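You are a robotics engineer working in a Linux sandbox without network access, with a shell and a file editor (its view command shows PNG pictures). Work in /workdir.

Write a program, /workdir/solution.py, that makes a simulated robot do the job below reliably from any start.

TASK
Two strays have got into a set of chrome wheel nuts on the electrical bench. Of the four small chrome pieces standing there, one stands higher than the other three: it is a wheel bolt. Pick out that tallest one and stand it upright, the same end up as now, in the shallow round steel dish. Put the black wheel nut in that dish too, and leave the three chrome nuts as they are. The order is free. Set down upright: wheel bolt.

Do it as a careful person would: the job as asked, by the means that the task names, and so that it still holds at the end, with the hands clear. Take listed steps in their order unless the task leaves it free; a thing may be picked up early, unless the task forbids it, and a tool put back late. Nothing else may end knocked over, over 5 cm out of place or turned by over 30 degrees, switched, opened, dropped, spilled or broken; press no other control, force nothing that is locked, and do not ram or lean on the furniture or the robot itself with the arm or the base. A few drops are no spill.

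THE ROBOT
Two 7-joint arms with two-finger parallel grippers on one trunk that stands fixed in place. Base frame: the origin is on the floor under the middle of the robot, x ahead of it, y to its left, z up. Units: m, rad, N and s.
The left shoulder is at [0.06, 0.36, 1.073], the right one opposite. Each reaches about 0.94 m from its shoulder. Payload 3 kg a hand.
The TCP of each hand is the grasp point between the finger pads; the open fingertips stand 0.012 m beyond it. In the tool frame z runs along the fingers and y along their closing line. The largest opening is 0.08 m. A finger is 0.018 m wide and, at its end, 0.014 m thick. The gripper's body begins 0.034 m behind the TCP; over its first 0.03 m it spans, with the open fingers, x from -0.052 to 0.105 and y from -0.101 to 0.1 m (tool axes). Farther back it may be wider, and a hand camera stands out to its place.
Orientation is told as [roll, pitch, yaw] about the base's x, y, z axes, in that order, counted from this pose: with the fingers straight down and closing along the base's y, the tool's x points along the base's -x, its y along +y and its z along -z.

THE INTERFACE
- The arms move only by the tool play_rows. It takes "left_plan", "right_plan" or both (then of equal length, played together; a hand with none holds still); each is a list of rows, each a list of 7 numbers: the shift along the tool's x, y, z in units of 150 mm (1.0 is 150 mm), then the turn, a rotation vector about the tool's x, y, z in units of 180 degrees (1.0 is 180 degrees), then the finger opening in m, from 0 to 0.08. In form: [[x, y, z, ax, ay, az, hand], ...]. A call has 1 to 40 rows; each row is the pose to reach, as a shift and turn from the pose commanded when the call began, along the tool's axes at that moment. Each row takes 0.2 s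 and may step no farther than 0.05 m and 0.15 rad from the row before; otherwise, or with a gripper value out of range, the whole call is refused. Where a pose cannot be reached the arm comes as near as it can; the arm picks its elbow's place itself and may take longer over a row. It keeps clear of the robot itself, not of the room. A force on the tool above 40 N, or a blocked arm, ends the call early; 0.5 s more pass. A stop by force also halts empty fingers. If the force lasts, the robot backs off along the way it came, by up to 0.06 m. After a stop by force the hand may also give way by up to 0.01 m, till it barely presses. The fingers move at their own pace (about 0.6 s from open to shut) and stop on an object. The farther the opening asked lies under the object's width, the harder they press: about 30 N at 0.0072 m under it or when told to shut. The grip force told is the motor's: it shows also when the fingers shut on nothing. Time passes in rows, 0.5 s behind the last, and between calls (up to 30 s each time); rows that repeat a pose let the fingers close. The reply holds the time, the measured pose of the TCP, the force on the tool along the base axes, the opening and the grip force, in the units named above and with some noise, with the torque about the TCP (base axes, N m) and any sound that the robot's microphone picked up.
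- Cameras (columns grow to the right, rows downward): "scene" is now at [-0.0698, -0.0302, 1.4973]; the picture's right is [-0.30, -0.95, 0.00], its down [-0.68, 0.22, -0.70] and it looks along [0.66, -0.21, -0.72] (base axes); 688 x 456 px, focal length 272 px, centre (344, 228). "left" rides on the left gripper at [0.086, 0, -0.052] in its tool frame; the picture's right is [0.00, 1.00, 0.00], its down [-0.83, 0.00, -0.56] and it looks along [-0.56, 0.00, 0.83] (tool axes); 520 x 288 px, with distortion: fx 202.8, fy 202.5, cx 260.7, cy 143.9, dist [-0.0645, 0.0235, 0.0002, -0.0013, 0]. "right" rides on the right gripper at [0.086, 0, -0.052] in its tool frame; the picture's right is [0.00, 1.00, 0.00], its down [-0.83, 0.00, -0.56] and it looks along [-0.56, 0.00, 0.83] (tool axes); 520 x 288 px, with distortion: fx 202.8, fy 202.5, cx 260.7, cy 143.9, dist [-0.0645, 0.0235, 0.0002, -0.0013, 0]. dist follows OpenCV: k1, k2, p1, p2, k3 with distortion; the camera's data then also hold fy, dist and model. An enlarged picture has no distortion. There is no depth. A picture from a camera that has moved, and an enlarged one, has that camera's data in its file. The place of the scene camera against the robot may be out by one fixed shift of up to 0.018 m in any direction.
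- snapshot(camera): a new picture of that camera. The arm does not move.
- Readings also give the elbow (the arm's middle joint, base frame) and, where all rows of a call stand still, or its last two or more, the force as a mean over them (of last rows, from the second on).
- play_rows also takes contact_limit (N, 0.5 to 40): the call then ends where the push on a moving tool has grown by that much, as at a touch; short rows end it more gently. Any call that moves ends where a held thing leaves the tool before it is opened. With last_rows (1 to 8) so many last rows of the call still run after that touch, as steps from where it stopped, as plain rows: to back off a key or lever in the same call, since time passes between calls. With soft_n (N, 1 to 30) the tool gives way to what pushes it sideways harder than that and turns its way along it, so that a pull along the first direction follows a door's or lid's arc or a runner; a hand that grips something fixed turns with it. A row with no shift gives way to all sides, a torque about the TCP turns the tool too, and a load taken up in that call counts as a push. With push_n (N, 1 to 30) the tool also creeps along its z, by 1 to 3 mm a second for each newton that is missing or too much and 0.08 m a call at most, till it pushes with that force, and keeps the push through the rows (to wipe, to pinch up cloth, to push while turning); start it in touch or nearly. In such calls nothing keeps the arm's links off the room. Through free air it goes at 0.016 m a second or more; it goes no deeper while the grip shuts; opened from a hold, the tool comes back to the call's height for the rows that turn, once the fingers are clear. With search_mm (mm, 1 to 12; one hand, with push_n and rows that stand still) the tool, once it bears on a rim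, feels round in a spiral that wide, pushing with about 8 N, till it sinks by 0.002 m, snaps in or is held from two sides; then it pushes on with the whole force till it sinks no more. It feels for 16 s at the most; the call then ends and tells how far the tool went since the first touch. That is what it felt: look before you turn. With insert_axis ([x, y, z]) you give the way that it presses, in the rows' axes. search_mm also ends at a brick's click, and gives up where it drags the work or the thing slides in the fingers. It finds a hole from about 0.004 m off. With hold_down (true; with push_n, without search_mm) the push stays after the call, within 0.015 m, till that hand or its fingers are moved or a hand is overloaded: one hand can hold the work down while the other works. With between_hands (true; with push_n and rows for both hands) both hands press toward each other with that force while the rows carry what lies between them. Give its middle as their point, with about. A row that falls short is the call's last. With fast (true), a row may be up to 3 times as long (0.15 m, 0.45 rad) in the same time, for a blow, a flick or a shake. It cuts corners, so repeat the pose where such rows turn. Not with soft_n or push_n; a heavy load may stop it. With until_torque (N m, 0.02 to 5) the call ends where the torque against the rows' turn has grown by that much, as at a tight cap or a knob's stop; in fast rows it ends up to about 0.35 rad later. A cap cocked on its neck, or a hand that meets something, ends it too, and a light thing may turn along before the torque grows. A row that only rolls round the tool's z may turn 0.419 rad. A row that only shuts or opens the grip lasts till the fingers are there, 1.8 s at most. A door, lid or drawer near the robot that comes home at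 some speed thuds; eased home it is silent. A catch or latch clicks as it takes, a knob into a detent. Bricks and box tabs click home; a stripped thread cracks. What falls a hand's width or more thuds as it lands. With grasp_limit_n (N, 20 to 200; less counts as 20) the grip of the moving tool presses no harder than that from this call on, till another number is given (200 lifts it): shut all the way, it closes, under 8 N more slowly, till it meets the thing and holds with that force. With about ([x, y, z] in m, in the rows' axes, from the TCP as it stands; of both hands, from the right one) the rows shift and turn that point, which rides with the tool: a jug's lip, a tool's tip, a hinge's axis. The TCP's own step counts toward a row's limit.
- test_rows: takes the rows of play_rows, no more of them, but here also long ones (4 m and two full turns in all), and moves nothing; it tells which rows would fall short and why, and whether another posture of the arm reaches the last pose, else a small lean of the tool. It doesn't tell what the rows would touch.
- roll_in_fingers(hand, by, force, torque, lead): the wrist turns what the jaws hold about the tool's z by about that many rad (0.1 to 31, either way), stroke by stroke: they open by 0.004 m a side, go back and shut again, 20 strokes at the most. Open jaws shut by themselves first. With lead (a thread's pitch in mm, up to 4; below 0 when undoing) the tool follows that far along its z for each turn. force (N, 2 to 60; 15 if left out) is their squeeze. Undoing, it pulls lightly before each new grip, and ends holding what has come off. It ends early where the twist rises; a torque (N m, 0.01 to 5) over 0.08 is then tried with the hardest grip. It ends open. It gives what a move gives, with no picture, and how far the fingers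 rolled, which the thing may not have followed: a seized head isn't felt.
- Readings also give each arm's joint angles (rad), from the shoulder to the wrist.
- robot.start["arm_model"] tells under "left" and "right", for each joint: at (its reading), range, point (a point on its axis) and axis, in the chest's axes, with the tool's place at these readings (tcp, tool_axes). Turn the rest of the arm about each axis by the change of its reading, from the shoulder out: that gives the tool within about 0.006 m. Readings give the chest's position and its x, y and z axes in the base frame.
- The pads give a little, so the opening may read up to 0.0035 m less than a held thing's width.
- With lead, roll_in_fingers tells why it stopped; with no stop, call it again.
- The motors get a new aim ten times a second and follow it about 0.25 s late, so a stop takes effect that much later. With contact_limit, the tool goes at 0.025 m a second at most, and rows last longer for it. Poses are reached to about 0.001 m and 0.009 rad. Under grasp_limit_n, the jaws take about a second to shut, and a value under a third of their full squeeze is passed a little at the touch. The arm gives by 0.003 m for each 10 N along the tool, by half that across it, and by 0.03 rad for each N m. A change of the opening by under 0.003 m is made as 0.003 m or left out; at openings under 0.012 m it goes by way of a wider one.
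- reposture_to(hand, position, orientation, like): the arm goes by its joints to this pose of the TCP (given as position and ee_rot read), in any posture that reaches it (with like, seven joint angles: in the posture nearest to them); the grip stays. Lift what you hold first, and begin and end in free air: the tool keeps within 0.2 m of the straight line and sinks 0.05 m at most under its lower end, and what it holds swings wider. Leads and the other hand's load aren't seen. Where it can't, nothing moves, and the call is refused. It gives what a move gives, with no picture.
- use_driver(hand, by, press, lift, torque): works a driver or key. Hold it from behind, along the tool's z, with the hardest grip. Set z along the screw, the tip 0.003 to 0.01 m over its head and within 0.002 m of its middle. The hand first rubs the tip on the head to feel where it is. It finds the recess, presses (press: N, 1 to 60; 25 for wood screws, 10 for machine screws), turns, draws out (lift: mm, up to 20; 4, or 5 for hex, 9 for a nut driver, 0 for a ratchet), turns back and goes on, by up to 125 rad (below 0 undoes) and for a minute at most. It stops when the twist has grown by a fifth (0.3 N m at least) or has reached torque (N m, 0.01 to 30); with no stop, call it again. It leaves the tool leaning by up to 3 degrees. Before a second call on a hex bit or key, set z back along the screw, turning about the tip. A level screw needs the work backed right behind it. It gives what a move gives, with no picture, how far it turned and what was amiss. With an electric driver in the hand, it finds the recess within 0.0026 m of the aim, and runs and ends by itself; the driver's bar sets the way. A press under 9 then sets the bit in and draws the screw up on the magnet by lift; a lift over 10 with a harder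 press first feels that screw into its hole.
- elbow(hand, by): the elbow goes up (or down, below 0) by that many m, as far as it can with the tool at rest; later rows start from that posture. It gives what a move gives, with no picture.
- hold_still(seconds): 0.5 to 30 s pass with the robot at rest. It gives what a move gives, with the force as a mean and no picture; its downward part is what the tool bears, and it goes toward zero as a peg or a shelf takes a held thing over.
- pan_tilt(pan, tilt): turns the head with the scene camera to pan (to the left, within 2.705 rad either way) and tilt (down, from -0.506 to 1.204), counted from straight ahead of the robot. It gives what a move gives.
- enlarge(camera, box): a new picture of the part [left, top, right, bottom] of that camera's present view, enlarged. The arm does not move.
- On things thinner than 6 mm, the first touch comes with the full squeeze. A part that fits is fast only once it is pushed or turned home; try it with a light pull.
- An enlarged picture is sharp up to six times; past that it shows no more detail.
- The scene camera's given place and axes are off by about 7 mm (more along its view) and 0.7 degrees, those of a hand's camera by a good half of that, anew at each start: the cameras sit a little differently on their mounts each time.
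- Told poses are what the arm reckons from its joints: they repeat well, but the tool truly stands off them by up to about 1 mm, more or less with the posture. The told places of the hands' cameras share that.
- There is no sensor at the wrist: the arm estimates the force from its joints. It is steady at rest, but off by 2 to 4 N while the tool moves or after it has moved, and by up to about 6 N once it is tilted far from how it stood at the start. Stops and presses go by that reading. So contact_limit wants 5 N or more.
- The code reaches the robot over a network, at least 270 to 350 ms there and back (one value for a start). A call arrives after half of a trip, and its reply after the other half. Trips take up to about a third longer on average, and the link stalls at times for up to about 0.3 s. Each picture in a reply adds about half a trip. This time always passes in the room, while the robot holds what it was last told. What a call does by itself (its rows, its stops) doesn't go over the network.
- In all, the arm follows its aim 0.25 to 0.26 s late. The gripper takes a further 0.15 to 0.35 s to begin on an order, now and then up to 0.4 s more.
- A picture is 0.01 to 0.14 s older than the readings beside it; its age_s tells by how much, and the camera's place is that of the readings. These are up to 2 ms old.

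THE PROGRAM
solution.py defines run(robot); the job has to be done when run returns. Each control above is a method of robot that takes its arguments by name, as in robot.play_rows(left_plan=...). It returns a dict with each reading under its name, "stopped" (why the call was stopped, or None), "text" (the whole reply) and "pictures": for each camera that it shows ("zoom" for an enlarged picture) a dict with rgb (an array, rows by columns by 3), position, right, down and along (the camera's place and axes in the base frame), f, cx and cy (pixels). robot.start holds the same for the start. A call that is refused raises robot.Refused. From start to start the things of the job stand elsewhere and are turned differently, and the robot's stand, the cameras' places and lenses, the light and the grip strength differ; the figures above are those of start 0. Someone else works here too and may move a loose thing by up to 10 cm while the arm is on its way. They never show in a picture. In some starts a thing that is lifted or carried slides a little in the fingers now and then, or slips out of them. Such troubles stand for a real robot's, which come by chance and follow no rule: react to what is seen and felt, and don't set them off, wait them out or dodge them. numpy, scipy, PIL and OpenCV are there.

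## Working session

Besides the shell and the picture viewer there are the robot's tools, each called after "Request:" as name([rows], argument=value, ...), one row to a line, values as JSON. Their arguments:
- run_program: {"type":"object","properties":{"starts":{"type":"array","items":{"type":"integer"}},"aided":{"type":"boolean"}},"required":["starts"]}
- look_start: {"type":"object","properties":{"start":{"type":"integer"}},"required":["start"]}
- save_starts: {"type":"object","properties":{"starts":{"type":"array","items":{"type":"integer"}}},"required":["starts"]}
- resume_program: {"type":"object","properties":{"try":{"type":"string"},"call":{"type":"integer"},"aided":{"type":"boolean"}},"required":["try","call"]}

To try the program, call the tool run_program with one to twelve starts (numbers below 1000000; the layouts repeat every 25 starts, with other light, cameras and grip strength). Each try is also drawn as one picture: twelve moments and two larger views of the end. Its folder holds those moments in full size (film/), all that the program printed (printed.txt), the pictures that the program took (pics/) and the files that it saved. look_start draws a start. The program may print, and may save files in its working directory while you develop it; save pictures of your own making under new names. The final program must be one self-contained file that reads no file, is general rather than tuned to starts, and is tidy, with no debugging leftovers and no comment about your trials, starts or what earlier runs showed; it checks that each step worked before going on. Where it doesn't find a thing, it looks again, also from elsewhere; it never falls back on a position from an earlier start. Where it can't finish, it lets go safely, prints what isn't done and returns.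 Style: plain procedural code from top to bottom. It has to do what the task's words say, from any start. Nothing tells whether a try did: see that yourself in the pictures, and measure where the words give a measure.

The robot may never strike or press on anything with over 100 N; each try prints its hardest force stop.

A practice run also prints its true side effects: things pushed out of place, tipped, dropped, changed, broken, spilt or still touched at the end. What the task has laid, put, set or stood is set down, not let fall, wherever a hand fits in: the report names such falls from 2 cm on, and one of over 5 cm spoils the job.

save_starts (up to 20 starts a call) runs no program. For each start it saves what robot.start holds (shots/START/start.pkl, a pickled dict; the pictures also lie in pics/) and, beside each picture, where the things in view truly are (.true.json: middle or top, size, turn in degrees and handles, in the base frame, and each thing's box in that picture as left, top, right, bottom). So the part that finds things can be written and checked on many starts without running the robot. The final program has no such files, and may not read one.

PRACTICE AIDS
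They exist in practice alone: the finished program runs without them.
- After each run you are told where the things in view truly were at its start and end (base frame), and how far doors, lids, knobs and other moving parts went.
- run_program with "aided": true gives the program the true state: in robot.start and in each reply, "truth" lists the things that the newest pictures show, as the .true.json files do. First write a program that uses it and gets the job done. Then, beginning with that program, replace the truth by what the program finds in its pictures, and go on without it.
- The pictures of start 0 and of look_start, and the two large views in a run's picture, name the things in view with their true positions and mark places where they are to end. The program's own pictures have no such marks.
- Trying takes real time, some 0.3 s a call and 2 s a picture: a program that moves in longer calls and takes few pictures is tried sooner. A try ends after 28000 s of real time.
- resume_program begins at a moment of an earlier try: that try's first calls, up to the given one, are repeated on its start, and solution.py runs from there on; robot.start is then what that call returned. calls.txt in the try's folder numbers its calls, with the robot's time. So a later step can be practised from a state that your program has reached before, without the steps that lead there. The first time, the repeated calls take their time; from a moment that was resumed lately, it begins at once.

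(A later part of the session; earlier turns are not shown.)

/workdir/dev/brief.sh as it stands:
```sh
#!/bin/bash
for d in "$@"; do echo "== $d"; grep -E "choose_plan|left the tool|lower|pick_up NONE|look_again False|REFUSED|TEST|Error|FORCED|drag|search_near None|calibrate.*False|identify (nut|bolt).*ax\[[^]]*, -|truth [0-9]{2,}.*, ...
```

Request:
run_program(starts=[57,58,62,63,64,100,103,106])

```text
start 57: the program ran to its end; ended at 244 s after 137 calls; force stops 0; side effects: none; picture: runs/023_start57/film.png
truly, at the start (base frame, m): wheel bolt middle [0.647, 0.118, 0.884], turned -166.0 degrees; top dish top [0.788, -0.016, 0.874], turned -39.0 degrees; black wheel nut middle [0.672, -0.115, 0.875], turned 164.0 degrees; chrome wheel nut middle [0.67, 0.247, 0.875], turned 0.0 degrees; chrome wheel nut middle [0.67, 0.347, 0.875], turned 0.0 degrees; chrome wheel nut middle [0.67, 0.047, 0.875], turned 0.0 degrees; brake fluid sample jar middle [0.81, -0.27, 0.915], turned -90.0 degrees; sooty spark plug middle [0.79, 0.2, 0.907], turned 0.0 degrees; new spark plug middle [0.79, 0.145, 0.907], turned 0.0 degrees; sample cup middle [0.79, -0.15, 0.89], turned 0.0 degrees; sooty spark plug middle [0.79, 0.255, 0.907], turned 0.0 degrees; spark plug stand middle [0.79, 0.2, 0.871], turned -90.0 degrees
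truly, at the end (base frame, m): wheel bolt middle [0.771, -0.029, 0.898], turned 162.0 degrees; top dish top [0.788, -0.016, 0.874], turned -39.0 degrees; black wheel nut middle [0.801, -0.009, 0.889], turned 174.0 degrees; rusty long bolt middle [0.69, 0.635, 0.87], turned -90.0 degrees; chrome wheel nut middle [0.67, 0.347, 0.875], turned 0.0 degrees; red charger clip middle [0.785, -0.57, 0.871], turned -90.0 degrees; rusty long bolt middle [0.747, 0.635, 0.87], turned -84.0 degrees; motorcycle battery middle [0.79, -0.7, 0.919], turned -90.0 degrees; degreaser dab can middle [0.84, 0.41, 0.897], turned -90.0 degrees; grinder stop key middle [0.883, 0.605, 0.905], slid to -0.0 (shut 0.0, open 0.004); chrome wheel nut middle [0.67, 0.247, 0.875], turned 0.0 degrees; grinder start key middle [0.883, 0.655, 0.905], slid to -0.0 (shut 0.0, open 0.004); grinder wheels middle [0.97, 0.63, 1.01], turned to 0.0 degrees (shut 0.0, open 360.0); brake fluid sample jar middle [0.81, -0.27, 0.915], turned -90.0 degrees; sooty spark plug middle [0.79, 0.255, 0.907], turned 0.0 degrees
truly, parts that move: blast guard turns from 0 (shut) to 100 (open) degrees: -0 at the start, -0 to -0 on the way, -0 at the end; grinder wheels turns from 0 (shut) to 360 (open) degrees: 0 at the start, 0 to 0 on the way, 0 at the end; grinder stop key slides from 0 (shut) to 4 (open) mm: -0 at the start, -0 to -0 on the way, -0 at the end; grinder start key slides from 0 (shut) to 4 (open) mm: -0 at the start, -0 to -0 on the way, -0 at the end; plug spark key slides from 0 (shut) to 4 (open) mm: -0 at the start, -0 to -0 on the way, -0 at the end; fluid tester probe slides from 0 (shut) to 70 (open) mm: 0 at the start, 0 to 0 on the way, 0 at the end; fluid test key slides from 0 (shut) to 4 (open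) mm: -0 at the start, -0 to -0 on the way, -0 at the end; bulbs drawer slides from 0 (shut) to 374 (open) mm: 0 at the start, 0 to 0 on the way, 0 at the end

start 58: the program ran to its end; ended at 395 s after 198 calls; force stops 0; side effects: none; picture: runs/023_start58/film.png
truly, at the start (base frame, m): wheel bolt middle [0.697, 0.042, 0.884], turned 25.0 degrees; top dish top [0.847, -0.021, 0.874], turned 12.0 degrees; black wheel nut middle [0.693, -0.171, 0.875], turned -177.0 degrees; chrome wheel nut middle [0.67, 0.148, 0.875], turned 0.0 degrees; chrome wheel nut middle [0.67, 0.248, 0.875], turned 0.0 degrees; sooty spark plug middle [0.79, 0.2, 0.907], turned 0.0 degrees; new spark plug middle [0.79, 0.145, 0.907], turned 0.0 degrees; sooty spark plug middle [0.79, 0.255, 0.907], turned 0.0 degrees; spark plug stand middle [0.79, 0.2, 0.871], turned -90.0 degrees; chrome wheel nut middle [0.67, -0.052, 0.875], turned 0.0 degrees; blast guard middle [0.959, 0.28, 0.997], turned to -0.0 degrees (shut 0.0, open 100.0); degreaser dab can middle [0.84, 0.41, 0.897], turned -90.0 degrees
truly, at the end (base frame, m): wheel bolt middle [0.865, -0.016, 0.898], turned 20.0 degrees; top dish top [0.847, -0.021, 0.874], turned 12.0 degrees; black wheel nut middle [0.829, -0.028, 0.889], turned -160.0 degrees; rusty long bolt middle [0.69, 0.635, 0.87], turned -90.0 degrees; red charger clip middle [0.785, -0.57, 0.871], turned -90.0 degrees; rusty long bolt middle [0.747, 0.635, 0.87], turned -84.0 degrees; motorcycle battery middle [0.79, -0.7, 0.919], turned -90.0 degrees; degreaser dab can middle [0.84, 0.41, 0.897], turned -90.0 degrees; grinder stop key middle [0.883, 0.605, 0.905], slid to -0.0 (shut 0.0, open 0.004); chrome wheel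 nut middle [0.67, 0.248, 0.875], turned 0.0 degrees; grinder start key middle [0.883, 0.655, 0.905], slid to -0.0 (shut 0.0, open 0.004); grinder wheels middle [0.97, 0.63, 1.01], turned to 0.0 degrees (shut 0.0, open 360.0); brake fluid sample jar middle [0.81, -0.27, 0.915], turned -90.0 degrees; sooty spark plug middle [0.79, 0.255, 0.907], turned 0.0 degrees
truly, parts that move: blast guard turns from 0 (shut) to 100 (open) degrees: -0 at the start, -0 to -0 on the way, -0 at the end; grinder wheels turns from 0 (shut) to 360 (open) degrees: 0 at the start, 0 to 0 on the way, 0 at the end; grinder stop key slides from 0 (shut) to 4 (open) mm: -0 at the start, -0 to -0 on the way, -0 at the end; grinder start key slides from 0 (shut) to 4 (open) mm: -0 at the start, -0 to -0 on the way, -0 at the end; plug spark key slides from 0 (shut) to 4 (open) mm: -0 at the start, -0 to -0 on the way, -0 at the end; fluid tester probe slides from 0 (shut) to 70 (open) mm: 0 at the start, 0 to 0 on the way, 0 at the end; fluid test key slides from 0 (shut) to 4 (open) mm: -0 at the start, -0 to -0 on the way, -0 at the end; bulbs drawer slides from 0 (shut) to 374 (open) mm: 0 at the start, 0 to 0 on the way, 0 at the end

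start 62: the program ran to its end; ended at 260 s after 139 calls; force stops 0; side effects: none; picture: runs/023_start62/film.png
truly, at the start (base frame, m): wheel bolt middle [0.607, 0.383, 0.884], turned -167.0 degrees; top dish top [0.829, 0.041, 0.874], turned 130.0 degrees; black wheel nut middle [0.624, -0.103, 0.875], turned -97.0 degrees; chrome wheel nut middle [0.619, 0.35, 0.875], turned 0.0 degrees; chrome wheel nut middle [0.619, 0.05, 0.875], turned 0.0 degrees; chrome wheel nut middle [0.619, 0.25, 0.875], turned 0.0 degrees; sample cup middle [0.79, -0.1, 0.89], turned 0.0 degrees; brake fluid sample jar middle [0.81, -0.22, 0.915], turned -90.0 degrees; sooty spark plug middle [0.79, 0.305, 0.907], turned 0.0 degrees; sooty spark plug middle [0.79, 0.25, 0.907], turned 0.0 degrees; new spark plug middle [0.79, 0.195, 0.907], turned 0.0 degrees; spark plug stand middle [0.79, 0.25, 0.871], turned -90.0 degrees
truly, at the end (base frame, m): wheel bolt middle [0.806, 0.04, 0.898], turned 81.0 degrees; top dish top [0.829, 0.041, 0.874], turned 131.0 degrees; black wheel nut middle [0.841, 0.04, 0.889], turned -69.0 degrees; chrome wheel nut middle [0.619, 0.35, 0.875], turned 0.0 degrees; motorcycle battery middle [0.79, -0.65, 0.919], turned -90.0 degrees; red charger clip middle [0.785, -0.52, 0.871], turned -90.0 degrees; rusty long bolt middle [0.69, 0.685, 0.87], turned -90.0 degrees; degreaser dab can middle [0.84, 0.46, 0.897], turned -90.0 degrees; rusty long bolt middle [0.747, 0.685, 0.87], turned -84.0 degrees; sooty spark plug middle [0.79, 0.305, 0.907], turned 0.0 degrees; chrome wheel nut middle [0.619, 0.25, 0.875], turned 0.0 degrees; grinder stop key middle [0.883, 0.655, 0.905], slid to -0.0 (shut 0.0, open 0.004);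 sooty spark plug middle [0.79, 0.25, 0.907], turned 0.0 degrees; grinder start key middle [0.883, 0.705, 0.905], slid to -0.0 (shut 0.0, open 0.004); grinder wheels middle [0.97, 0.68, 1.01], turned to 0.0 degrees (shut 0.0, open 360.0); black charger clip middle [0.785, -0.78, 0.871], turned -90.0 degrees
truly, parts that move: blast guard turns from 0 (shut) to 100 (open) degrees: -0 at the start, -0 to -0 on the way, -0 at the end; plug blast key slides from 0 (shut) to 4 (open) mm: -0 at the start, -0 to -0 on the way, -0 at the end; plug spark key slides from 0 (shut) to 4 (open) mm: -0 at the start, -0 to -0 on the way, -0 at the end; grinder wheels turns from 0 (shut) to 360 (open) degrees: 0 at the start, 0 to 0 on the way, 0 at the end; fluid tester probe slides from 0 (shut) to 70 (open) mm: 0 at the start, 0 to 0 on the way, 0 at the end; grinder stop key slides from 0 (shut) to 4 (open) mm: -0 at the start, -0 to -0 on the way, -0 at the end; grinder start key slides from 0 (shut) to 4 (open) mm: -0 at the start, -0 to -0 on the way, -0 at the end; fluid test key slides from 0 (shut) to 4 (open) mm: -0 at the start, -0 to -0 on the way, -0 at the end

start 63: the program ran to its end; ended at 244 s after 135 calls; force stops 0; side effects: none; picture: runs/023_start63/film.png
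truly, at the start (base frame, m): wheel bolt middle [0.614, -0.122, 0.884], turned 47.0 degrees; top dish top [0.824, -0.067, 0.874], turned 158.0 degrees; black wheel nut middle [0.62, -0.296, 0.875], turned 153.0 degrees; chrome wheel nut middle [0.613, 0.15, 0.875], turned 0.0 degrees; chrome wheel nut middle [0.613, 0.25, 0.875], turned 0.0 degrees; sooty spark plug middle [0.79, 0.15, 0.907], turned 0.0 degrees; new spark plug middle [0.79, 0.095, 0.907], turned 0.0 degrees; sooty spark plug middle [0.79, 0.205, 0.907], turned 0.0 degrees; spark plug stand middle [0.79, 0.15, 0.871], turned -90.0 degrees; chrome wheel nut middle [0.613, -0.05, 0.875], turned 0.0 degrees; blast guard middle [0.959, 0.23, 0.997], turned to -0.0 degrees (shut 0.0, open 100.0); brake fluid sample jar middle [0.81, -0.32, 0.915], turned -90.0 degrees; degreaser dab can middle [0.84, 0.36, 0.897], turned -90.0 degrees; steel parts dish middle [0.824, -0.067, 0.885], turned 158.0 degrees; sample cup middle [0.79, -0.2, 0.89], turned 0.0 degrees; red charger clip middle [0.785, -0.62, 0.871], turned -90.0 degrees
truly, at the end (base frame, m): wheel bolt middle [0.799, -0.067, 0.898], turned 39.0 degrees; top dish top [0.824, -0.067, 0.874], turned 158.0 degrees; black wheel nut middle [0.836, -0.069, 0.889], turned 167.0 degrees; rusty long bolt middle [0.69, 0.585, 0.87], turned -90.0 degrees; rusty long bolt middle [0.747, 0.585, 0.87], turned -84.0 degrees; red charger clip middle [0.785, -0.62, 0.871], turned -90.0 degrees; grinder stop key middle [0.883, 0.555, 0.905], slid to -0.0 (shut 0.0, open 0.004); brake fluid sample jar middle [0.81, -0.32, 0.915], turned -90.0 degrees; motorcycle battery middle [0.79, -0.75, 0.919], turned -90.0 degrees; grinder start key middle [0.883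, 0.605, 0.905], slid to -0.0 (shut 0.0, open 0.004); degreaser dab can middle [0.84, 0.36, 0.897], turned -90.0 degrees; chrome wheel nut middle [0.613, 0.25, 0.875], turned 0.0 degrees; grinder wheels middle [0.97, 0.58, 1.01], turned to 0.0 degrees (shut 0.0, open 360.0)
truly, parts that move: blast guard turns from 0 (shut) to 100 (open) degrees: -0 at the start, -0 to -0 on the way, -0 at the end; grinder wheels turns from 0 (shut) to 360 (open) degrees: 0 at the start, 0 to 0 on the way, 0 at the end; grinder stop key slides from 0 (shut) to 4 (open) mm: -0 at the start, -0 to -0 on the way, -0 at the end; grinder start key slides from 0 (shut) to 4 (open) mm: -0 at the start, -0 to -0 on the way, -0 at the end; plug spark key slides from 0 (shut) to 4 (open) mm: -0 at the start, -0 to -0 on the way, -0 at the end; fluid tester probe slides from 0 (shut) to 70 (open) mm: 0 at the start, 0 to 0 on the way, 0 at the end; fluid test key slides from 0 (shut) to 4 (open) mm: -0 at the start, -0 to -0 on the way, -0 at the end; bulbs drawer slides from 0 (shut) to 374 (open) mm: 0 at the start, 0 to 0 on the way, 0 at the end

start 64: the program ran to its end; ended at 250 s after 137 calls; force stops 0; side effects: none; picture: runs/023_start64/film.png
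truly, at the start (base frame, m): wheel bolt middle [0.748, 0.031, 0.884], turned 85.0 degrees; top dish top [0.839, -0.033, 0.874], turned 99.0 degrees; black wheel nut middle [0.631, -0.074, 0.875], turned 34.0 degrees; chrome wheel nut middle [0.67, 0.229, 0.875], turned 0.0 degrees; sooty spark plug middle [0.79, 0.2, 0.907], turned 0.0 degrees; new spark plug middle [0.79, 0.145, 0.907], turned 0.0 degrees; chrome wheel nut middle [0.67, 0.329, 0.875], turned 0.0 degrees; chrome wheel nut middle [0.67, 0.029, 0.875], turned 0.0 degrees; sooty spark plug middle [0.79, 0.255, 0.907], turned 0.0 degrees; spark plug stand middle [0.79, 0.2, 0.871], turned -90.0 degrees; blast guard middle [0.959, 0.28, 0.997], turned to -0.0 degrees (shut 0.0, open 100.0)
truly, at the end (base frame, m): wheel bolt middle [0.822, -0.039, 0.898], turned 114.0 degrees; top dish top [0.839, -0.033, 0.874], turned 99.0 degrees; black wheel nut middle [0.855, -0.026, 0.889], turned 29.0 degrees; rusty long bolt middle [0.69, 0.635, 0.87], turned -90.0 degrees; red charger clip middle [0.785, -0.57, 0.871], turned -90.0 degrees; rusty long bolt middle [0.747, 0.635, 0.87], turned -84.0 degrees; chrome wheel nut middle [0.67, 0.329, 0.875], turned 0.0 degrees; motorcycle battery middle [0.79, -0.7, 0.919], turned -90.0 degrees; degreaser dab can middle [0.84, 0.41, 0.897], turned -90.0 degrees; grinder stop key middle [0.883, 0.605, 0.905], slid to -0.0 (shut 0.0, open 0.004); grinder start key middle [0.883, 0.655, 0.905], slid to -0.0 (shut 0.0, open 0.004); grinder wheels middle [0.97, 0.63, 1.01], turned to 0.0 degrees (shut 0.0, open 360.0); brake fluid sample jar middle [0.81, -0.27, 0.915], turned -90.0 degrees; chrome wheel nut middle [0.67, 0.229, 0.875], turned 0.0 degrees; sooty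 spark plug middle [0.79, 0.255, 0.907], turned 0.0 degrees
truly, parts that move: blast guard turns from 0 (shut) to 100 (open) degrees: -0 at the start, -0 to -0 on the way, -0 at the end; plug blast key slides from 0 (shut) to 4 (open) mm: -0 at the start, -0 to -0 on the way, -0 at the end; grinder wheels turns from 0 (shut) to 360 (open) degrees: 0 at the start, 0 to 0 on the way, 0 at the end; grinder stop key slides from 0 (shut) to 4 (open) mm: -0 at the start, -0 to -0 on the way, -0 at the end; plug spark key slides from 0 (shut) to 4 (open) mm: -0 at the start, -0 to -0 on the way, -0 at the end; fluid tester probe slides from 0 (shut) to 70 (open) mm: 0 at the start, 0 to 0 on the way, 0 at the end; grinder start key slides from 0 (shut) to 4 (open) mm: -0 at the start, -0 to -0 on the way, -0 at the end; fluid test key slides from 0 (shut) to 4 (open) mm: -0 at the start, -0 to -0 on the way, -0 at the end

start 100: the program ran to its end; ended at 244 s after 139 calls; force stops 0; side effects: none; picture: runs/023_start100/film.png
truly, at the start (base frame, m): wheel bolt middle [0.778, -0.02, 0.884], turned 172.0 degrees; top dish top [0.892, 0.025, 0.874], turned -1.0 degrees; black wheel nut middle [0.759, -0.252, 0.875], turned 100.0 degrees; chrome wheel nut middle [0.711, 0.2, 0.875], turned 0.0 degrees; chrome wheel nut middle [0.711, 0.3, 0.875], turned 0.0 degrees; sooty spark plug middle [0.89, 0.255, 0.907], turned 0.0 degrees; sooty spark plug middle [0.89, 0.2, 0.907], turned 0.0 degrees; new spark plug middle [0.89, 0.145, 0.907], turned 0.0 degrees; chrome wheel nut middle [0.711, 0.0, 0.875], turned 0.0 degrees; spark plug stand middle [0.89, 0.2, 0.871], turned -90.0 degrees; brake fluid sample jar middle [0.91, -0.27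, 0.915], turned -90.0 degrees; sample cup middle [0.89, -0.15, 0.89], turned 0.0 degrees; steel parts dish middle [0.892, 0.025, 0.885], turned -1.0 degrees
truly, at the end (base frame, m): wheel bolt middle [0.892, 0.041, 0.898], turned 141.0 degrees; top dish top [0.892, 0.025, 0.874], turned -2.0 degrees; black wheel nut middle [0.875, 0.019, 0.889], turned 120.0 degrees; rusty long bolt middle [0.79, 0.635, 0.87], turned -90.0 degrees; chrome wheel nut middle [0.711, 0.3, 0.875], turned 0.0 degrees; rusty long bolt middle [0.847, 0.635, 0.87], turned -84.0 degrees; red charger clip middle [0.885, -0.57, 0.871], turned -90.0 degrees; motorcycle battery middle [0.89, -0.7, 0.919], turned -90.0 degrees
truly, parts that move: blast guard turns from 0 (shut) to 100 (open) degrees: -0 at the start, -0 to -0 on the way, -0 at the end; grinder stop key slides from 0 (shut) to 4 (open) mm: -0 at the start, -0 to -0 on the way, -0 at the end; grinder wheels turns from 0 (shut) to 360 (open) degrees: 0 at the start, 0 to 0 on the way, 0 at the end; grinder start key slides from 0 (shut) to 4 (open) mm: -0 at the start, -0 to -0 on the way, -0 at the end; fluid tester probe slides from 0 (shut) to 70 (open) mm: 0 at the start, 0 to 0 on the way, 0 at the end; fluid test key slides from 0 (shut) to 4 (open) mm: -0 at the start, -0 to -0 on the way, -0 at the end; bulbs drawer slides from 0 (shut) to 374 (open) mm: 0 at the start, 0 to 0 on the way, 0 at the end

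start 103: the program ran to its end; ended at 1013 s after 558 calls; force stops 0; side effects: wheel bolt tipped; wheel bolt was dropped, not set down; wheel bolt was let fall 8 cm into its place; picture: runs/023_start103/film.png
truly, at the start (base frame, m): wheel bolt middle [0.764, 0.062, 0.884], turned -74.0 degrees; top dish top [0.914, -0.03, 0.874], turned 86.0 degrees; black wheel nut middle [0.683, -0.303, 0.875], turned -19.0 degrees; chrome wheel nut middle [0.699, 0.2, 0.875], turned 0.0 degrees; chrome wheel nut middle [0.699, 0.3, 0.875], turned 0.0 degrees; sooty spark plug middle [0.79, 0.2, 0.907], turned 0.0 degrees; new spark plug middle [0.79, 0.145, 0.907], turned 0.0 degrees; sooty spark plug middle [0.79, 0.255, 0.907], turned 0.0 degrees; brake fluid sample jar middle [0.81, -0.27, 0.915], turned -90.0 degrees; spark plug stand middle [0.79, 0.2, 0.871], turned -90.0 degrees; chrome wheel nut middle [0.699, 0.0, 0.875], turned 0.0 degrees; sample cup middle [0.79, -0.15, 0.89], turned 0.0 degrees; blast guard middle [0.959, 0.28, 0.997], turned to -0.0 degrees (shut 0.0, open 100.0); fluid tester probe middle [0.98, -0.15, 1.042], slid to 0.0 (shut 0.0, open 0.07); degreaser dab can middle [0.84, 0.41, 0.897], turned -90.0 degrees; red charger clip middle [0.785, -0.57, 0.871], turned -90.0 degrees
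truly, at the end (base frame, m): wheel bolt middle [0.881, -0.1, 0.868], turned -169.0 degrees; top dish top [0.914, -0.03, 0.874], turned 85.0 degrees; black wheel nut middle [0.895, -0.03, 0.884], turned -79.0 degrees; rusty long bolt middle [0.69, 0.635, 0.87], turned -90.0 degrees; red charger clip middle [0.785, -0.57, 0.871], turned -90.0 degrees; rusty long bolt middle [0.747, 0.635, 0.87], turned -84.0 degrees; motorcycle battery middle [0.79, -0.7, 0.919], turned -90.0 degrees; degreaser dab can middle [0.84, 0.41, 0.897], turned -90.0 degrees; chrome wheel nut middle [0.699, 0.3, 0.875], turned 0.0 degrees; grinder stop key middle [0.883, 0.605, 0.905], slid to -0.0 (shut 0.0, open 0.004); grinder start key middle [0.883, 0.655, 0.905], slid to -0.0 (shut 0.0, open 0.004); grinder wheels middle [0.97, 0.63, 1.01], turned to 0.0 degrees (shut 0.0, open 360.0); brake fluid sample jar middle [0.81, -0.27, 0.915], turned -90.0 degrees; sooty spark plug middle [0.79, 0.255, 0.907], turned 0.0 degrees
truly, parts that move: blast guard turns from 0 (shut) to 100 (open) degrees: -0 at the start, -0 to -0 on the way, -0 at the end; fluid tester probe slides from 0 (shut) to 70 (open) mm: 0 at the start, 0 to 0 on the way, 0 at the end; plug blast key slides from 0 (shut) to 4 (open) mm: -0 at the start, -0 to -0 on the way, -0 at the end; grinder wheels turns from 0 (shut) to 360 (open) degrees: 0 at the start, 0 to 0 on the way, 0 at the end; grinder stop key slides from 0 (shut) to 4 (open) mm: -0 at the start, -0 to -0 on the way, -0 at the end; plug spark key slides from 0 (shut) to 4 (open) mm: -0 at the start, -0 to -0 on the way, -0 at the end; grinder start key slides from 0 (shut) to 4 (open) mm: -0 at the start, -0 to -0 on the way, -0 at the end; fluid test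 key slides from 0 (shut) to 4 (open) mm: -0 at the start, -0 to -0 on the way, -0 at the end
Not done: the wheel bolt was not seen set down in the dish as asked.

start 106: the program ran to its end; ended at 547 s after 277 calls; force stops 0; side effects: none; picture: runs/023_start106/film.png
truly, at the start (base frame, m): wheel bolt middle [0.811, 0.227, 0.884], turned -38.0 degrees; top dish top [0.916, 0.073, 0.874], turned 43.0 degrees; black wheel nut middle [0.796, -0.045, 0.875], turned 168.0 degrees; chrome wheel nut middle [0.77, 0.392, 0.875], turned 0.0 degrees; chrome wheel nut middle [0.77, 0.292, 0.875], turned 0.0 degrees; sooty spark plug middle [0.89, 0.305, 0.907], turned 0.0 degrees; sooty spark plug middle [0.89, 0.25, 0.907], turned 0.0 degrees; chrome wheel nut middle [0.77, 0.092, 0.875], turned 0.0 degrees; new spark plug middle [0.89, 0.195, 0.907], turned 0.0 degrees; spark plug stand middle [0.89, 0.25, 0.871], turned -90.0 degrees
truly, at the end (base frame, m): wheel bolt middle [0.922, 0.097, 0.898], turned -37.0 degrees; top dish top [0.916, 0.073, 0.874], turned 43.0 degrees; black wheel nut middle [0.904, 0.073, 0.884], turned -178.0 degrees; chrome wheel nut middle [0.77, 0.392, 0.875], turned 0.0 degrees; rusty long bolt middle [0.79, 0.685, 0.87], turned -90.0 degrees; motorcycle battery middle [0.89, -0.65, 0.919], turned -90.0 degrees; chrome wheel nut middle [0.77, 0.292, 0.875], turned 0.0 degrees; red charger clip middle [0.885, -0.52, 0.871], turned -90.0 degrees; rusty long bolt middle [0.847, 0.685, 0.87], turned -84.0 degrees; degreaser dab can middle [0.94, 0.46, 0.897], turned -90.0 degrees
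truly, parts that move: blast guard turns from 0 (shut) to 100 (open) degrees: -0 at the start, -0 to -0 on the way, -0 at the end; plug blast key slides from 0 (shut) to 4 (open) mm: -0 at the start, -0 to -0 on the way, -0 at the end; fluid tester probe slides from 0 (shut) to 70 (open) mm: 0 at the start, 0 to 0 on the way, 0 at the end; plug spark key slides from 0 (shut) to 4 (open) mm: -0 at the start, -0 to -0 on the way, -0 at the end; fluid test key slides from 0 (shut) to 4 (open) mm: -0 at the start, -0 to -0 on the way, -0 at the end; bulbs drawer slides from 0 (shut) to 374 (open) mm: 0 at the start, 0 to 0 on the way, 0 at the end; spark plugs drawer slides from 0 (shut) to 374 (open) mm: 0 at the start, 0 to 0 on the way, 0 at the end
```

```bash
cd /workdir; W=3500 dev/brief.sh runs/023_start103 runs/023_start106 runs/023_start58; echo; grep -v "^ *[0-9.]* *\(candidates\|calibrate\)" runs/023_start103/log.txt | cut -c1-230 | head -90
```

```text
== runs/023_start103
nut dish right L -0.698 -0.698 room 24.6 0.6 v34|row 7 (right hand) SLIP|nut dish right grip -0.004/0.0 L -0.698 -0.698 room 15.6 1.6 v42|row 7 (right hand) SLIP|nut dish right grip -0.004/0.0 L -0.698 -0.698 room 15.6 1.6 v50|lower True dz -0.8|id nut@[0.8965, -0.031, 0.874] ax[-0.98, -0.19, 0.0] s0.85|bolt dish right L -0.785 -0.785 room 24.0 3.3 v56|row 5 (right hand) SLIP|bolt dish right L -0.785 -0.785 room 23.2 3.3 v64|row 13 (right hand) SLIP|id nut@[0.8965, -0.031, 0.874] ax[-0.98, -0.19, 0.0] s0.83|id bolt@[0.8819, -0.1013] ax[0.03, -0.99, -0.1] s0.52|NONE bolt@[0.8819, -0.1013] ax[0.03, -0.99, -0.1] s0.52 v75|NONE bolt@[0.8819, -0.1013] ax[0.03, -0.99, -0.1] s0.52 v75|id nut@[0.8964, -0.031, 0.874] ax[-0.98, -0.19, 0.0] s0.85|id bolt@[0.8825, -0.1019] ax[0.03, -0.99, -0.1] s0.53|NONE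 bolt@[0.8825, -0.1019] ax[0.03, -0.99, -0.1] s0.53 v117|NONE bolt@[0.8825, -0.1019] ax[0.03, -0.99, -0.1] s0.53 v117|id nut@[0.8964, -0.031, 0.874] ax[-0.98, -0.19, 0.0] s0.85|id bolt@[0.8825, -0.1019] ax[0.03, -0.99, -0.1] s0.53|NONE bolt@[0.8825, -0.1019] ax[0.03, -0.99, -0.1] s0.53 v159|NONE bolt@[0.8825, -0.1019] ax[0.03, -0.99, -0.1] s0.53 v159|id nut@[0.8964, -0.0311, 0.874] ax[-0.98, -0.19, 0.0] s0.86|id bolt@[0.8814, -0.1019] ax[0.03, -0.99, -0.1] s0.54|NONE bolt@[0.8814, -0.1019] ax[0.03, -0.99, -0.1] s0.54 v201|NONE bolt@[0.8814, -0.1019] ax[0.03, -0.99, -0.1] s0.54 v201|

== runs/023_start106
nut dish left L -0.524 -0.524 room 30.9 1.1 v34|row 5 (left hand) SLIP|nut dish left L -0.524 -0.524 room 32.2 1.1 v42|row 5 (left hand) SLIP|nut dish left L -0.524 -0.524 room 32.2 1.1 v50|row 8 (left hand) SLIP|id nut@[0.8154, -0.053] ax[0.23, -0.97, 0.0] s1.00|nut dish left grip 0.0/1.6 L -0.611 -0.611 room 21.6 3.4 v61|row 5 (left hand) SLIP|id nut@[0.816, -0.0536] ax[0.23, -0.97, 0.0] s1.01|nut dish left grip 0.0/1.6 L -0.611 -0.611 room 21.6 3.4 v72|lower True dz 0.3|id nut@[0.9043, 0.072, 0.874] ax[0.03, -1.0, 0.0] s0.93|bolt dish left L -0.698 -0.698 room 18.3 2.5 v78|lower True dz -0.2|id nut@[0.9043, 0.072, 0.874] ax[0.03, -1.0, 0.0] s0.83|

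== runs/023_start58
nut dish right L -0.262 -0.262 room 26.8 7.5 v34|row 4 (right hand) SLIP|lower False dz 34.2|nut dish right L -0.262 -0.262 room 7.2 7.5 v40|lower True dz -0.4|bolt dish right L -0.524 -0.524 room 37.3 12.3 v46|row 5 (right hand) SLIP|bolt dish right L -0.524 -0.524 room 36.8 12.8 v57|lower True dz 0.5|


  90.9 identify none nut [2.6s v28]
  90.9 identify none bolt [5.8s v28]
  90.9 inspect_dish dish@[0.9148, -0.0303, 0.86] ax[0.0, 0.0, 1.0] s0.75 [8.7s v28]
 110.9 identify nut@[0.6844, -0.3041, 0.86] ax[0.0, 0.0, 1.0] s0.83 shade [0.28, 0.27, 0.27] asnut 0.83 [0.4s v31]
 124.1 identify bolt@[0.7648, 0.0626, 0.86] ax[0.0, 0.0, 1.0] s0.83 shade [0.94, 0.91, 0.88] asnut 0.44 [0.7s v34]
 124.1 survey dish@[0.9148, -0.0303, 0.86] ax[0.0, 0.0, 1.0] s0.75 front 0.593 | nut@[0.6844, -0.3041, 0.86] ax[0.0, 0.0, 1.0] s0.83 | bolt@[0.7648, 0.0626, 0.86] ax[0.0, 0.0, 1.0] s0.83 [27.0s v34]
 135.1 choose_plan nut dish right cost 2.30 short 0.0 grip 0.0/0.0 pick [0.684, -0.304, 0.885, 3.142, -0.698] place [0.897, -0.03, 0.899, 3.142, -0.698] room 24.6 0.6 [0.6s v34]
 137.7 refine nut@[0.6837, -0.3027, 0.86] ax[0.0, 0.0, 1.0] s0.98 moved 1.6 [0.0s v35]
 143.6 refine nut@[0.6837, -0.3027, 0.86] ax[0.0, 0.0, 1.0] s0.84 moved 0.0 [0.0s v36]
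 145.5 set_fingers 0.000 -> 0.0207 [0.0s v36]
 145.5 pick_up ok [0.1s v36]
 145.5 route 33 rows z 36 56 58 59 60 62 63 64 66 97 103 [0.0s v36]
 145.5    STOP stopped in row 7 (right hand): the held thing left the tool; the commanded pose is now the
 147.5 follow FAIL right miss [-0.2165, -0.2194, -0.0311, 0.0056, -0.0019] gap 0.0 F [-1.8, -1.8, 4.6] {} J  [0.0s v36]
 148.9 set_fingers 0.029 -> 0.0289 [0.0s v36]
 148.9 transfer False [0.2s v36]
 191.3 identify nut@[0.6558, -0.2615, 0.86] ax[-0.81, 0.58, 0.0] s0.86 shade [0.35, 0.34, 0.34] asnut 0.26 [0.7s v42]
 191.3 search_near nut@[0.6558, -0.2615, 0.86] ax[-0.81, 0.58, 0.0] s0.86 [20.6s v42]
 191.3 look_again True [20.6s v42]
 197.2 choose_plan nut dish right cost 2.65 short 0.01 grip -0.004/0.0 pick [0.659, -0.264, 0.876, 2.518, -0.698] place [0.901, -0.03, 0.9, 3.316, -0.698] room 15.6 1.6 [1.7s v42]
 200.1 refine nut@[0.6551, -0.2622, 0.86] ax[-0.81, 0.58, 0.0] s0.87 moved 0.9 [0.1s v43]
 206.0 refine nut@[0.6559, -0.2615, 0.86] ax[-0.81, 0.58, 0.0] s0.93 moved 1.0 [0.1s v44]
 207.9 set_fingers 0.000 -> 0.0211 [0.0s v44]
 207.9 pick_up ok [0.2s v44]
 207.9 route 31 rows z 26 48 50 53 55 58 60 63 77 93 84 [0.0s v44]
 207.9    STOP stopped in row 7 (right hand): the held thing left the tool; the commanded pose is now the
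 209.8 follow FAIL right miss [-0.2339, -0.1895, -0.0342, -0.7046, 0.0071] gap 0.0 F [-3.1, -2.2, 5.4] {} J  [0.0s v44]
 211.4 set_fingers 0.029 -> 0.0289 [0.0s v44]
 211.4 transfer False [0.2s v44]
 250.9 identify nut@[0.6979, -0.1873, 0.86] ax[-0.75, 0.66, 0.0] s0.89 shade [0.35, 0.34, 0.35] asnut 0.25 [0.7s v50]
 250.9 search_near nut@[0.6979, -0.1873, 0.86] ax[-0.75, 0.66, 0.0] s0.89 [19.8s v50]
 250.9 look_again True [19.8s v50]
 256.0 choose_plan nut dish right cost 2.65 short 0.01 grip -0.004/0.0 pick [0.701, -0.19, 0.876, 2.423, -0.698] place [0.901, -0.03, 0.9, 3.316, -0.698] room 15.6 1.6 [1.1s v50]
 258.8 refine nut@[0.6973, -0.188, 0.86] ax[-0.75, 0.66, 0.0] s0.89 moved 1.0 [0.1s v51]
 264.7 refine nut@[0.6973, -0.1874, 0.86] ax[-0.75, 0.66, 0.0] s0.94 moved 0.7 [0.1s v52]
 266.8 set_fingers 0.000 -> 0.0211 [0.0s v52]
 266.8 pick_up ok [0.2s v52]
 266.8 route 25 rows z 26 48 51 55 58 61 76 93 84 [0.0s v52]
 272.8 refine dish@[0.9134, -0.029, 0.86] ax[0.0, 0.0, 1.0] s0.74 moved 2.0 [0.0s v53]
 280.0 lower True dz -0.8 F [-0.5, -1.2, 1.9] [0.0s v53]
 281.6 set_fingers 0.029 -> 0.0289 [0.0s v53]
 281.6 transfer True [0.3s v53]
 293.1 identify nut@[0.8965, -0.031, 0.874] ax[-0.98, -0.19, 0.0] s0.85 shade [0.3, 0.3, 0.3] asnut 0.36 [2.3s v56]
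 293.1 identify none bolt [6.5s v56]
 293.1 inspect_dish dish@[0.9148, -0.0303, 0.86] ax[0.0, 0.0, 1.0] s0.76 [9.0s v56]
 293.1 look_again True [9.0s v56]
 305.8 choose_plan bolt dish right cost 0.83 short 0.0 grip 0.0/0.0 pick [0.765, 0.063, 0.898, 3.142, -0.785] place [0.915, -0.054, 0.912, 3.142, -0.785] room 24.0 3.3 [0.3s v56]
 308.5 refine bolt@[0.7648, 0.0612, 0.86] ax[0.0, 0.0, 1.0] s1.04 moved 1.4 [0.0s v57]
 314.3 refine bolt@[0.7648, 0.062, 0.86] ax[0.0, 0.0, 1.0] s1.10 moved 0.8 [0.0s v58]
 316.3 set_fingers 0.000 -> 0.0112 [0.0s v58]
 316.3 pick_up ok [0.1s v58]
 316.3 route 17 rows z 48 70 73 97 118 100 [0.0s v58]
 316.3    STOP stopped in row 5 (right hand): the held thing left the tool; the commanded pose is now the
 318.0 follow FAIL right miss [-0.134, 0.0958, -0.0253, 0.0014, -0.0036] gap 0.0 F [-2.6, -1.4, 4.7] {} J  [0.0s v58]
 319.6 set_fingers 0.020 -> 0.0201 [0.0s v58]
 319.6 transfer False [0.1s v58]
 369.4 identify bolt@[0.7656, 0.0565, 0.86] ax[0.0, 0.0, 1.0] s0.83 shade [0.94, 0.92, 0.88] asnut 0.47 [0.7s v64]
 369.4 search_near bolt@[0.7656, 0.0565, 0.86] ax[0.0, 0.0, 1.0] s0.83 [24.1s v64]
 369.4 look_again True [24.1s v64]
 379.8 choose_plan bolt dish right cost 0.83 short 0.0 grip 0.0/0.0 pick [0.766, 0.056, 0.898, 3.142, -0.785] place [0.915, -0.054, 0.912, 3.142, -0.785] room 23.2 3.3 [0.3s v64]
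 382.4 refine bolt@[0.7649, 0.0551, 0.86] ax[0.0, 0.0, 1.0] s1.09 moved 1.6 [0.0s v65]
 388.6 refine bolt@[0.7655, 0.0558, 0.86] ax[0.0, 0.0, 1.0] s1.05 moved 0.9 [0.0s v66]
 390.7 set_fingers 0.000 -> 0.0112 [0.0s v66]
 390.7 pick_up ok [0.1s v66]
 390.7 route 17 rows z 48 70 73 102 118 100 [0.0s v66]
 390.7    STOP stopped in row 13 (right hand): the held thing left the tool; the commanded pose is now th
 394.0 follow FAIL right miss [-0.056, 0.0183, 0.0212, -0.0003, 0.0054] gap 0.0 F [-0.7, -0.8, 4.6] {} J  [0.0s v66]
 395.6 set_fingers 0.020 -> 0.0201 [0.0s v66]
 395.6 transfer False [0.1s v66]
 406.5 identify nut@[0.8965, -0.031, 0.874] ax[-0.98, -0.19, 0.0] s0.83 shade [0.3, 0.29, 0.29] asnut 0.35 [2.4s v69]
 406.5 identify none bolt [5.2s v69]
 406.5 inspect_dish dish@[0.9155, -0.0303, 0.86] ax[0.0, 0.0, 1.0] s0.76 [7.8s v69]
 452.9 identify bolt@[0.8819, -0.1013, 0.86] ax[0.03, -0.99, -0.1] s0.52 shade [0.82, 0.8, 0.76] asnut 0.25 [1.4s v75]
 452.9 search_near bolt@[0.8819, -0.1013, 0.86] ax[0.03, -0.99, -0.1] s0.52 [23.7s v75]
 452.9 look_again True [31.4s v75]
 452.9 choose_plan NONE bolt@[0.8819, -0.1013, 0.86] ax[0.03, -0.99, -0.1] s0.52 [0.2s v75]
 452.9 choose_plan NONE bolt@[0.8819, -0.1013, 0.86] ax[0.03, -0.99, -0.1] s0.52 [0.2s v75]
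 537.8 identify nut@[0.8964, -0.031, 0.874] ax[-0.98, -0.19, 0.0] s0.85 shade [0.31, 0.3, 0.3] asnut 0.35 [2.5s v102]
 537.8 identify none bolt [5.5s v102]
 537.8 inspect_dish dish@[0.9147, -0.0303, 0.86] ax[0.0, 0.0, 1.0] s0.76 [8.2s v102]
 558.7 identify none bolt [0.6s v105]
 567.0 identify none bolt [0.7s v108]
 580.2 identify none bolt [0.7s v111]
 590.1 identify none bolt [0.6s v114]
 624.1 identify bolt@[0.8825, -0.1019, 0.86] ax[0.03, -0.99, -0.1] s0.53 shade [0.74, 0.71, 0.69] asnut 0.26 [1.4s v117]
 624.1 survey dish@[0.9147, -0.0303, 0.86] ax[0.0, 0.0, 1.0] s0.76 front 0.590 | nut@[0.8964, -0.031, 0.874] ax[-0.98, -0.19, 0.0] s0.85 | bolt@[0.8825, -0.1019, 0.86] ax[0.03, -0.99, -0.1] s0.53 [53.4s v117]
 624.1 choose_plan NONE bolt@[0.8825, -0.1019, 0.86] ax[0.03, -0.99, -0.1] s0.53 [0.2s v117]
 624.1 choose_plan NONE bolt@[0.8825, -0.1019, 0.86] ax[0.03, -0.99, -0.1] s0.53 [0.2s v117]
 716.5 identify nut@[0.8964, -0.031, 0.874] ax[-0.98, -0.19, 0.0] s0.85 shade [0.3, 0.29, 0.29] asnut 0.36 [2.5s v144]
 716.5 identify none bolt [5.9s v144]
```

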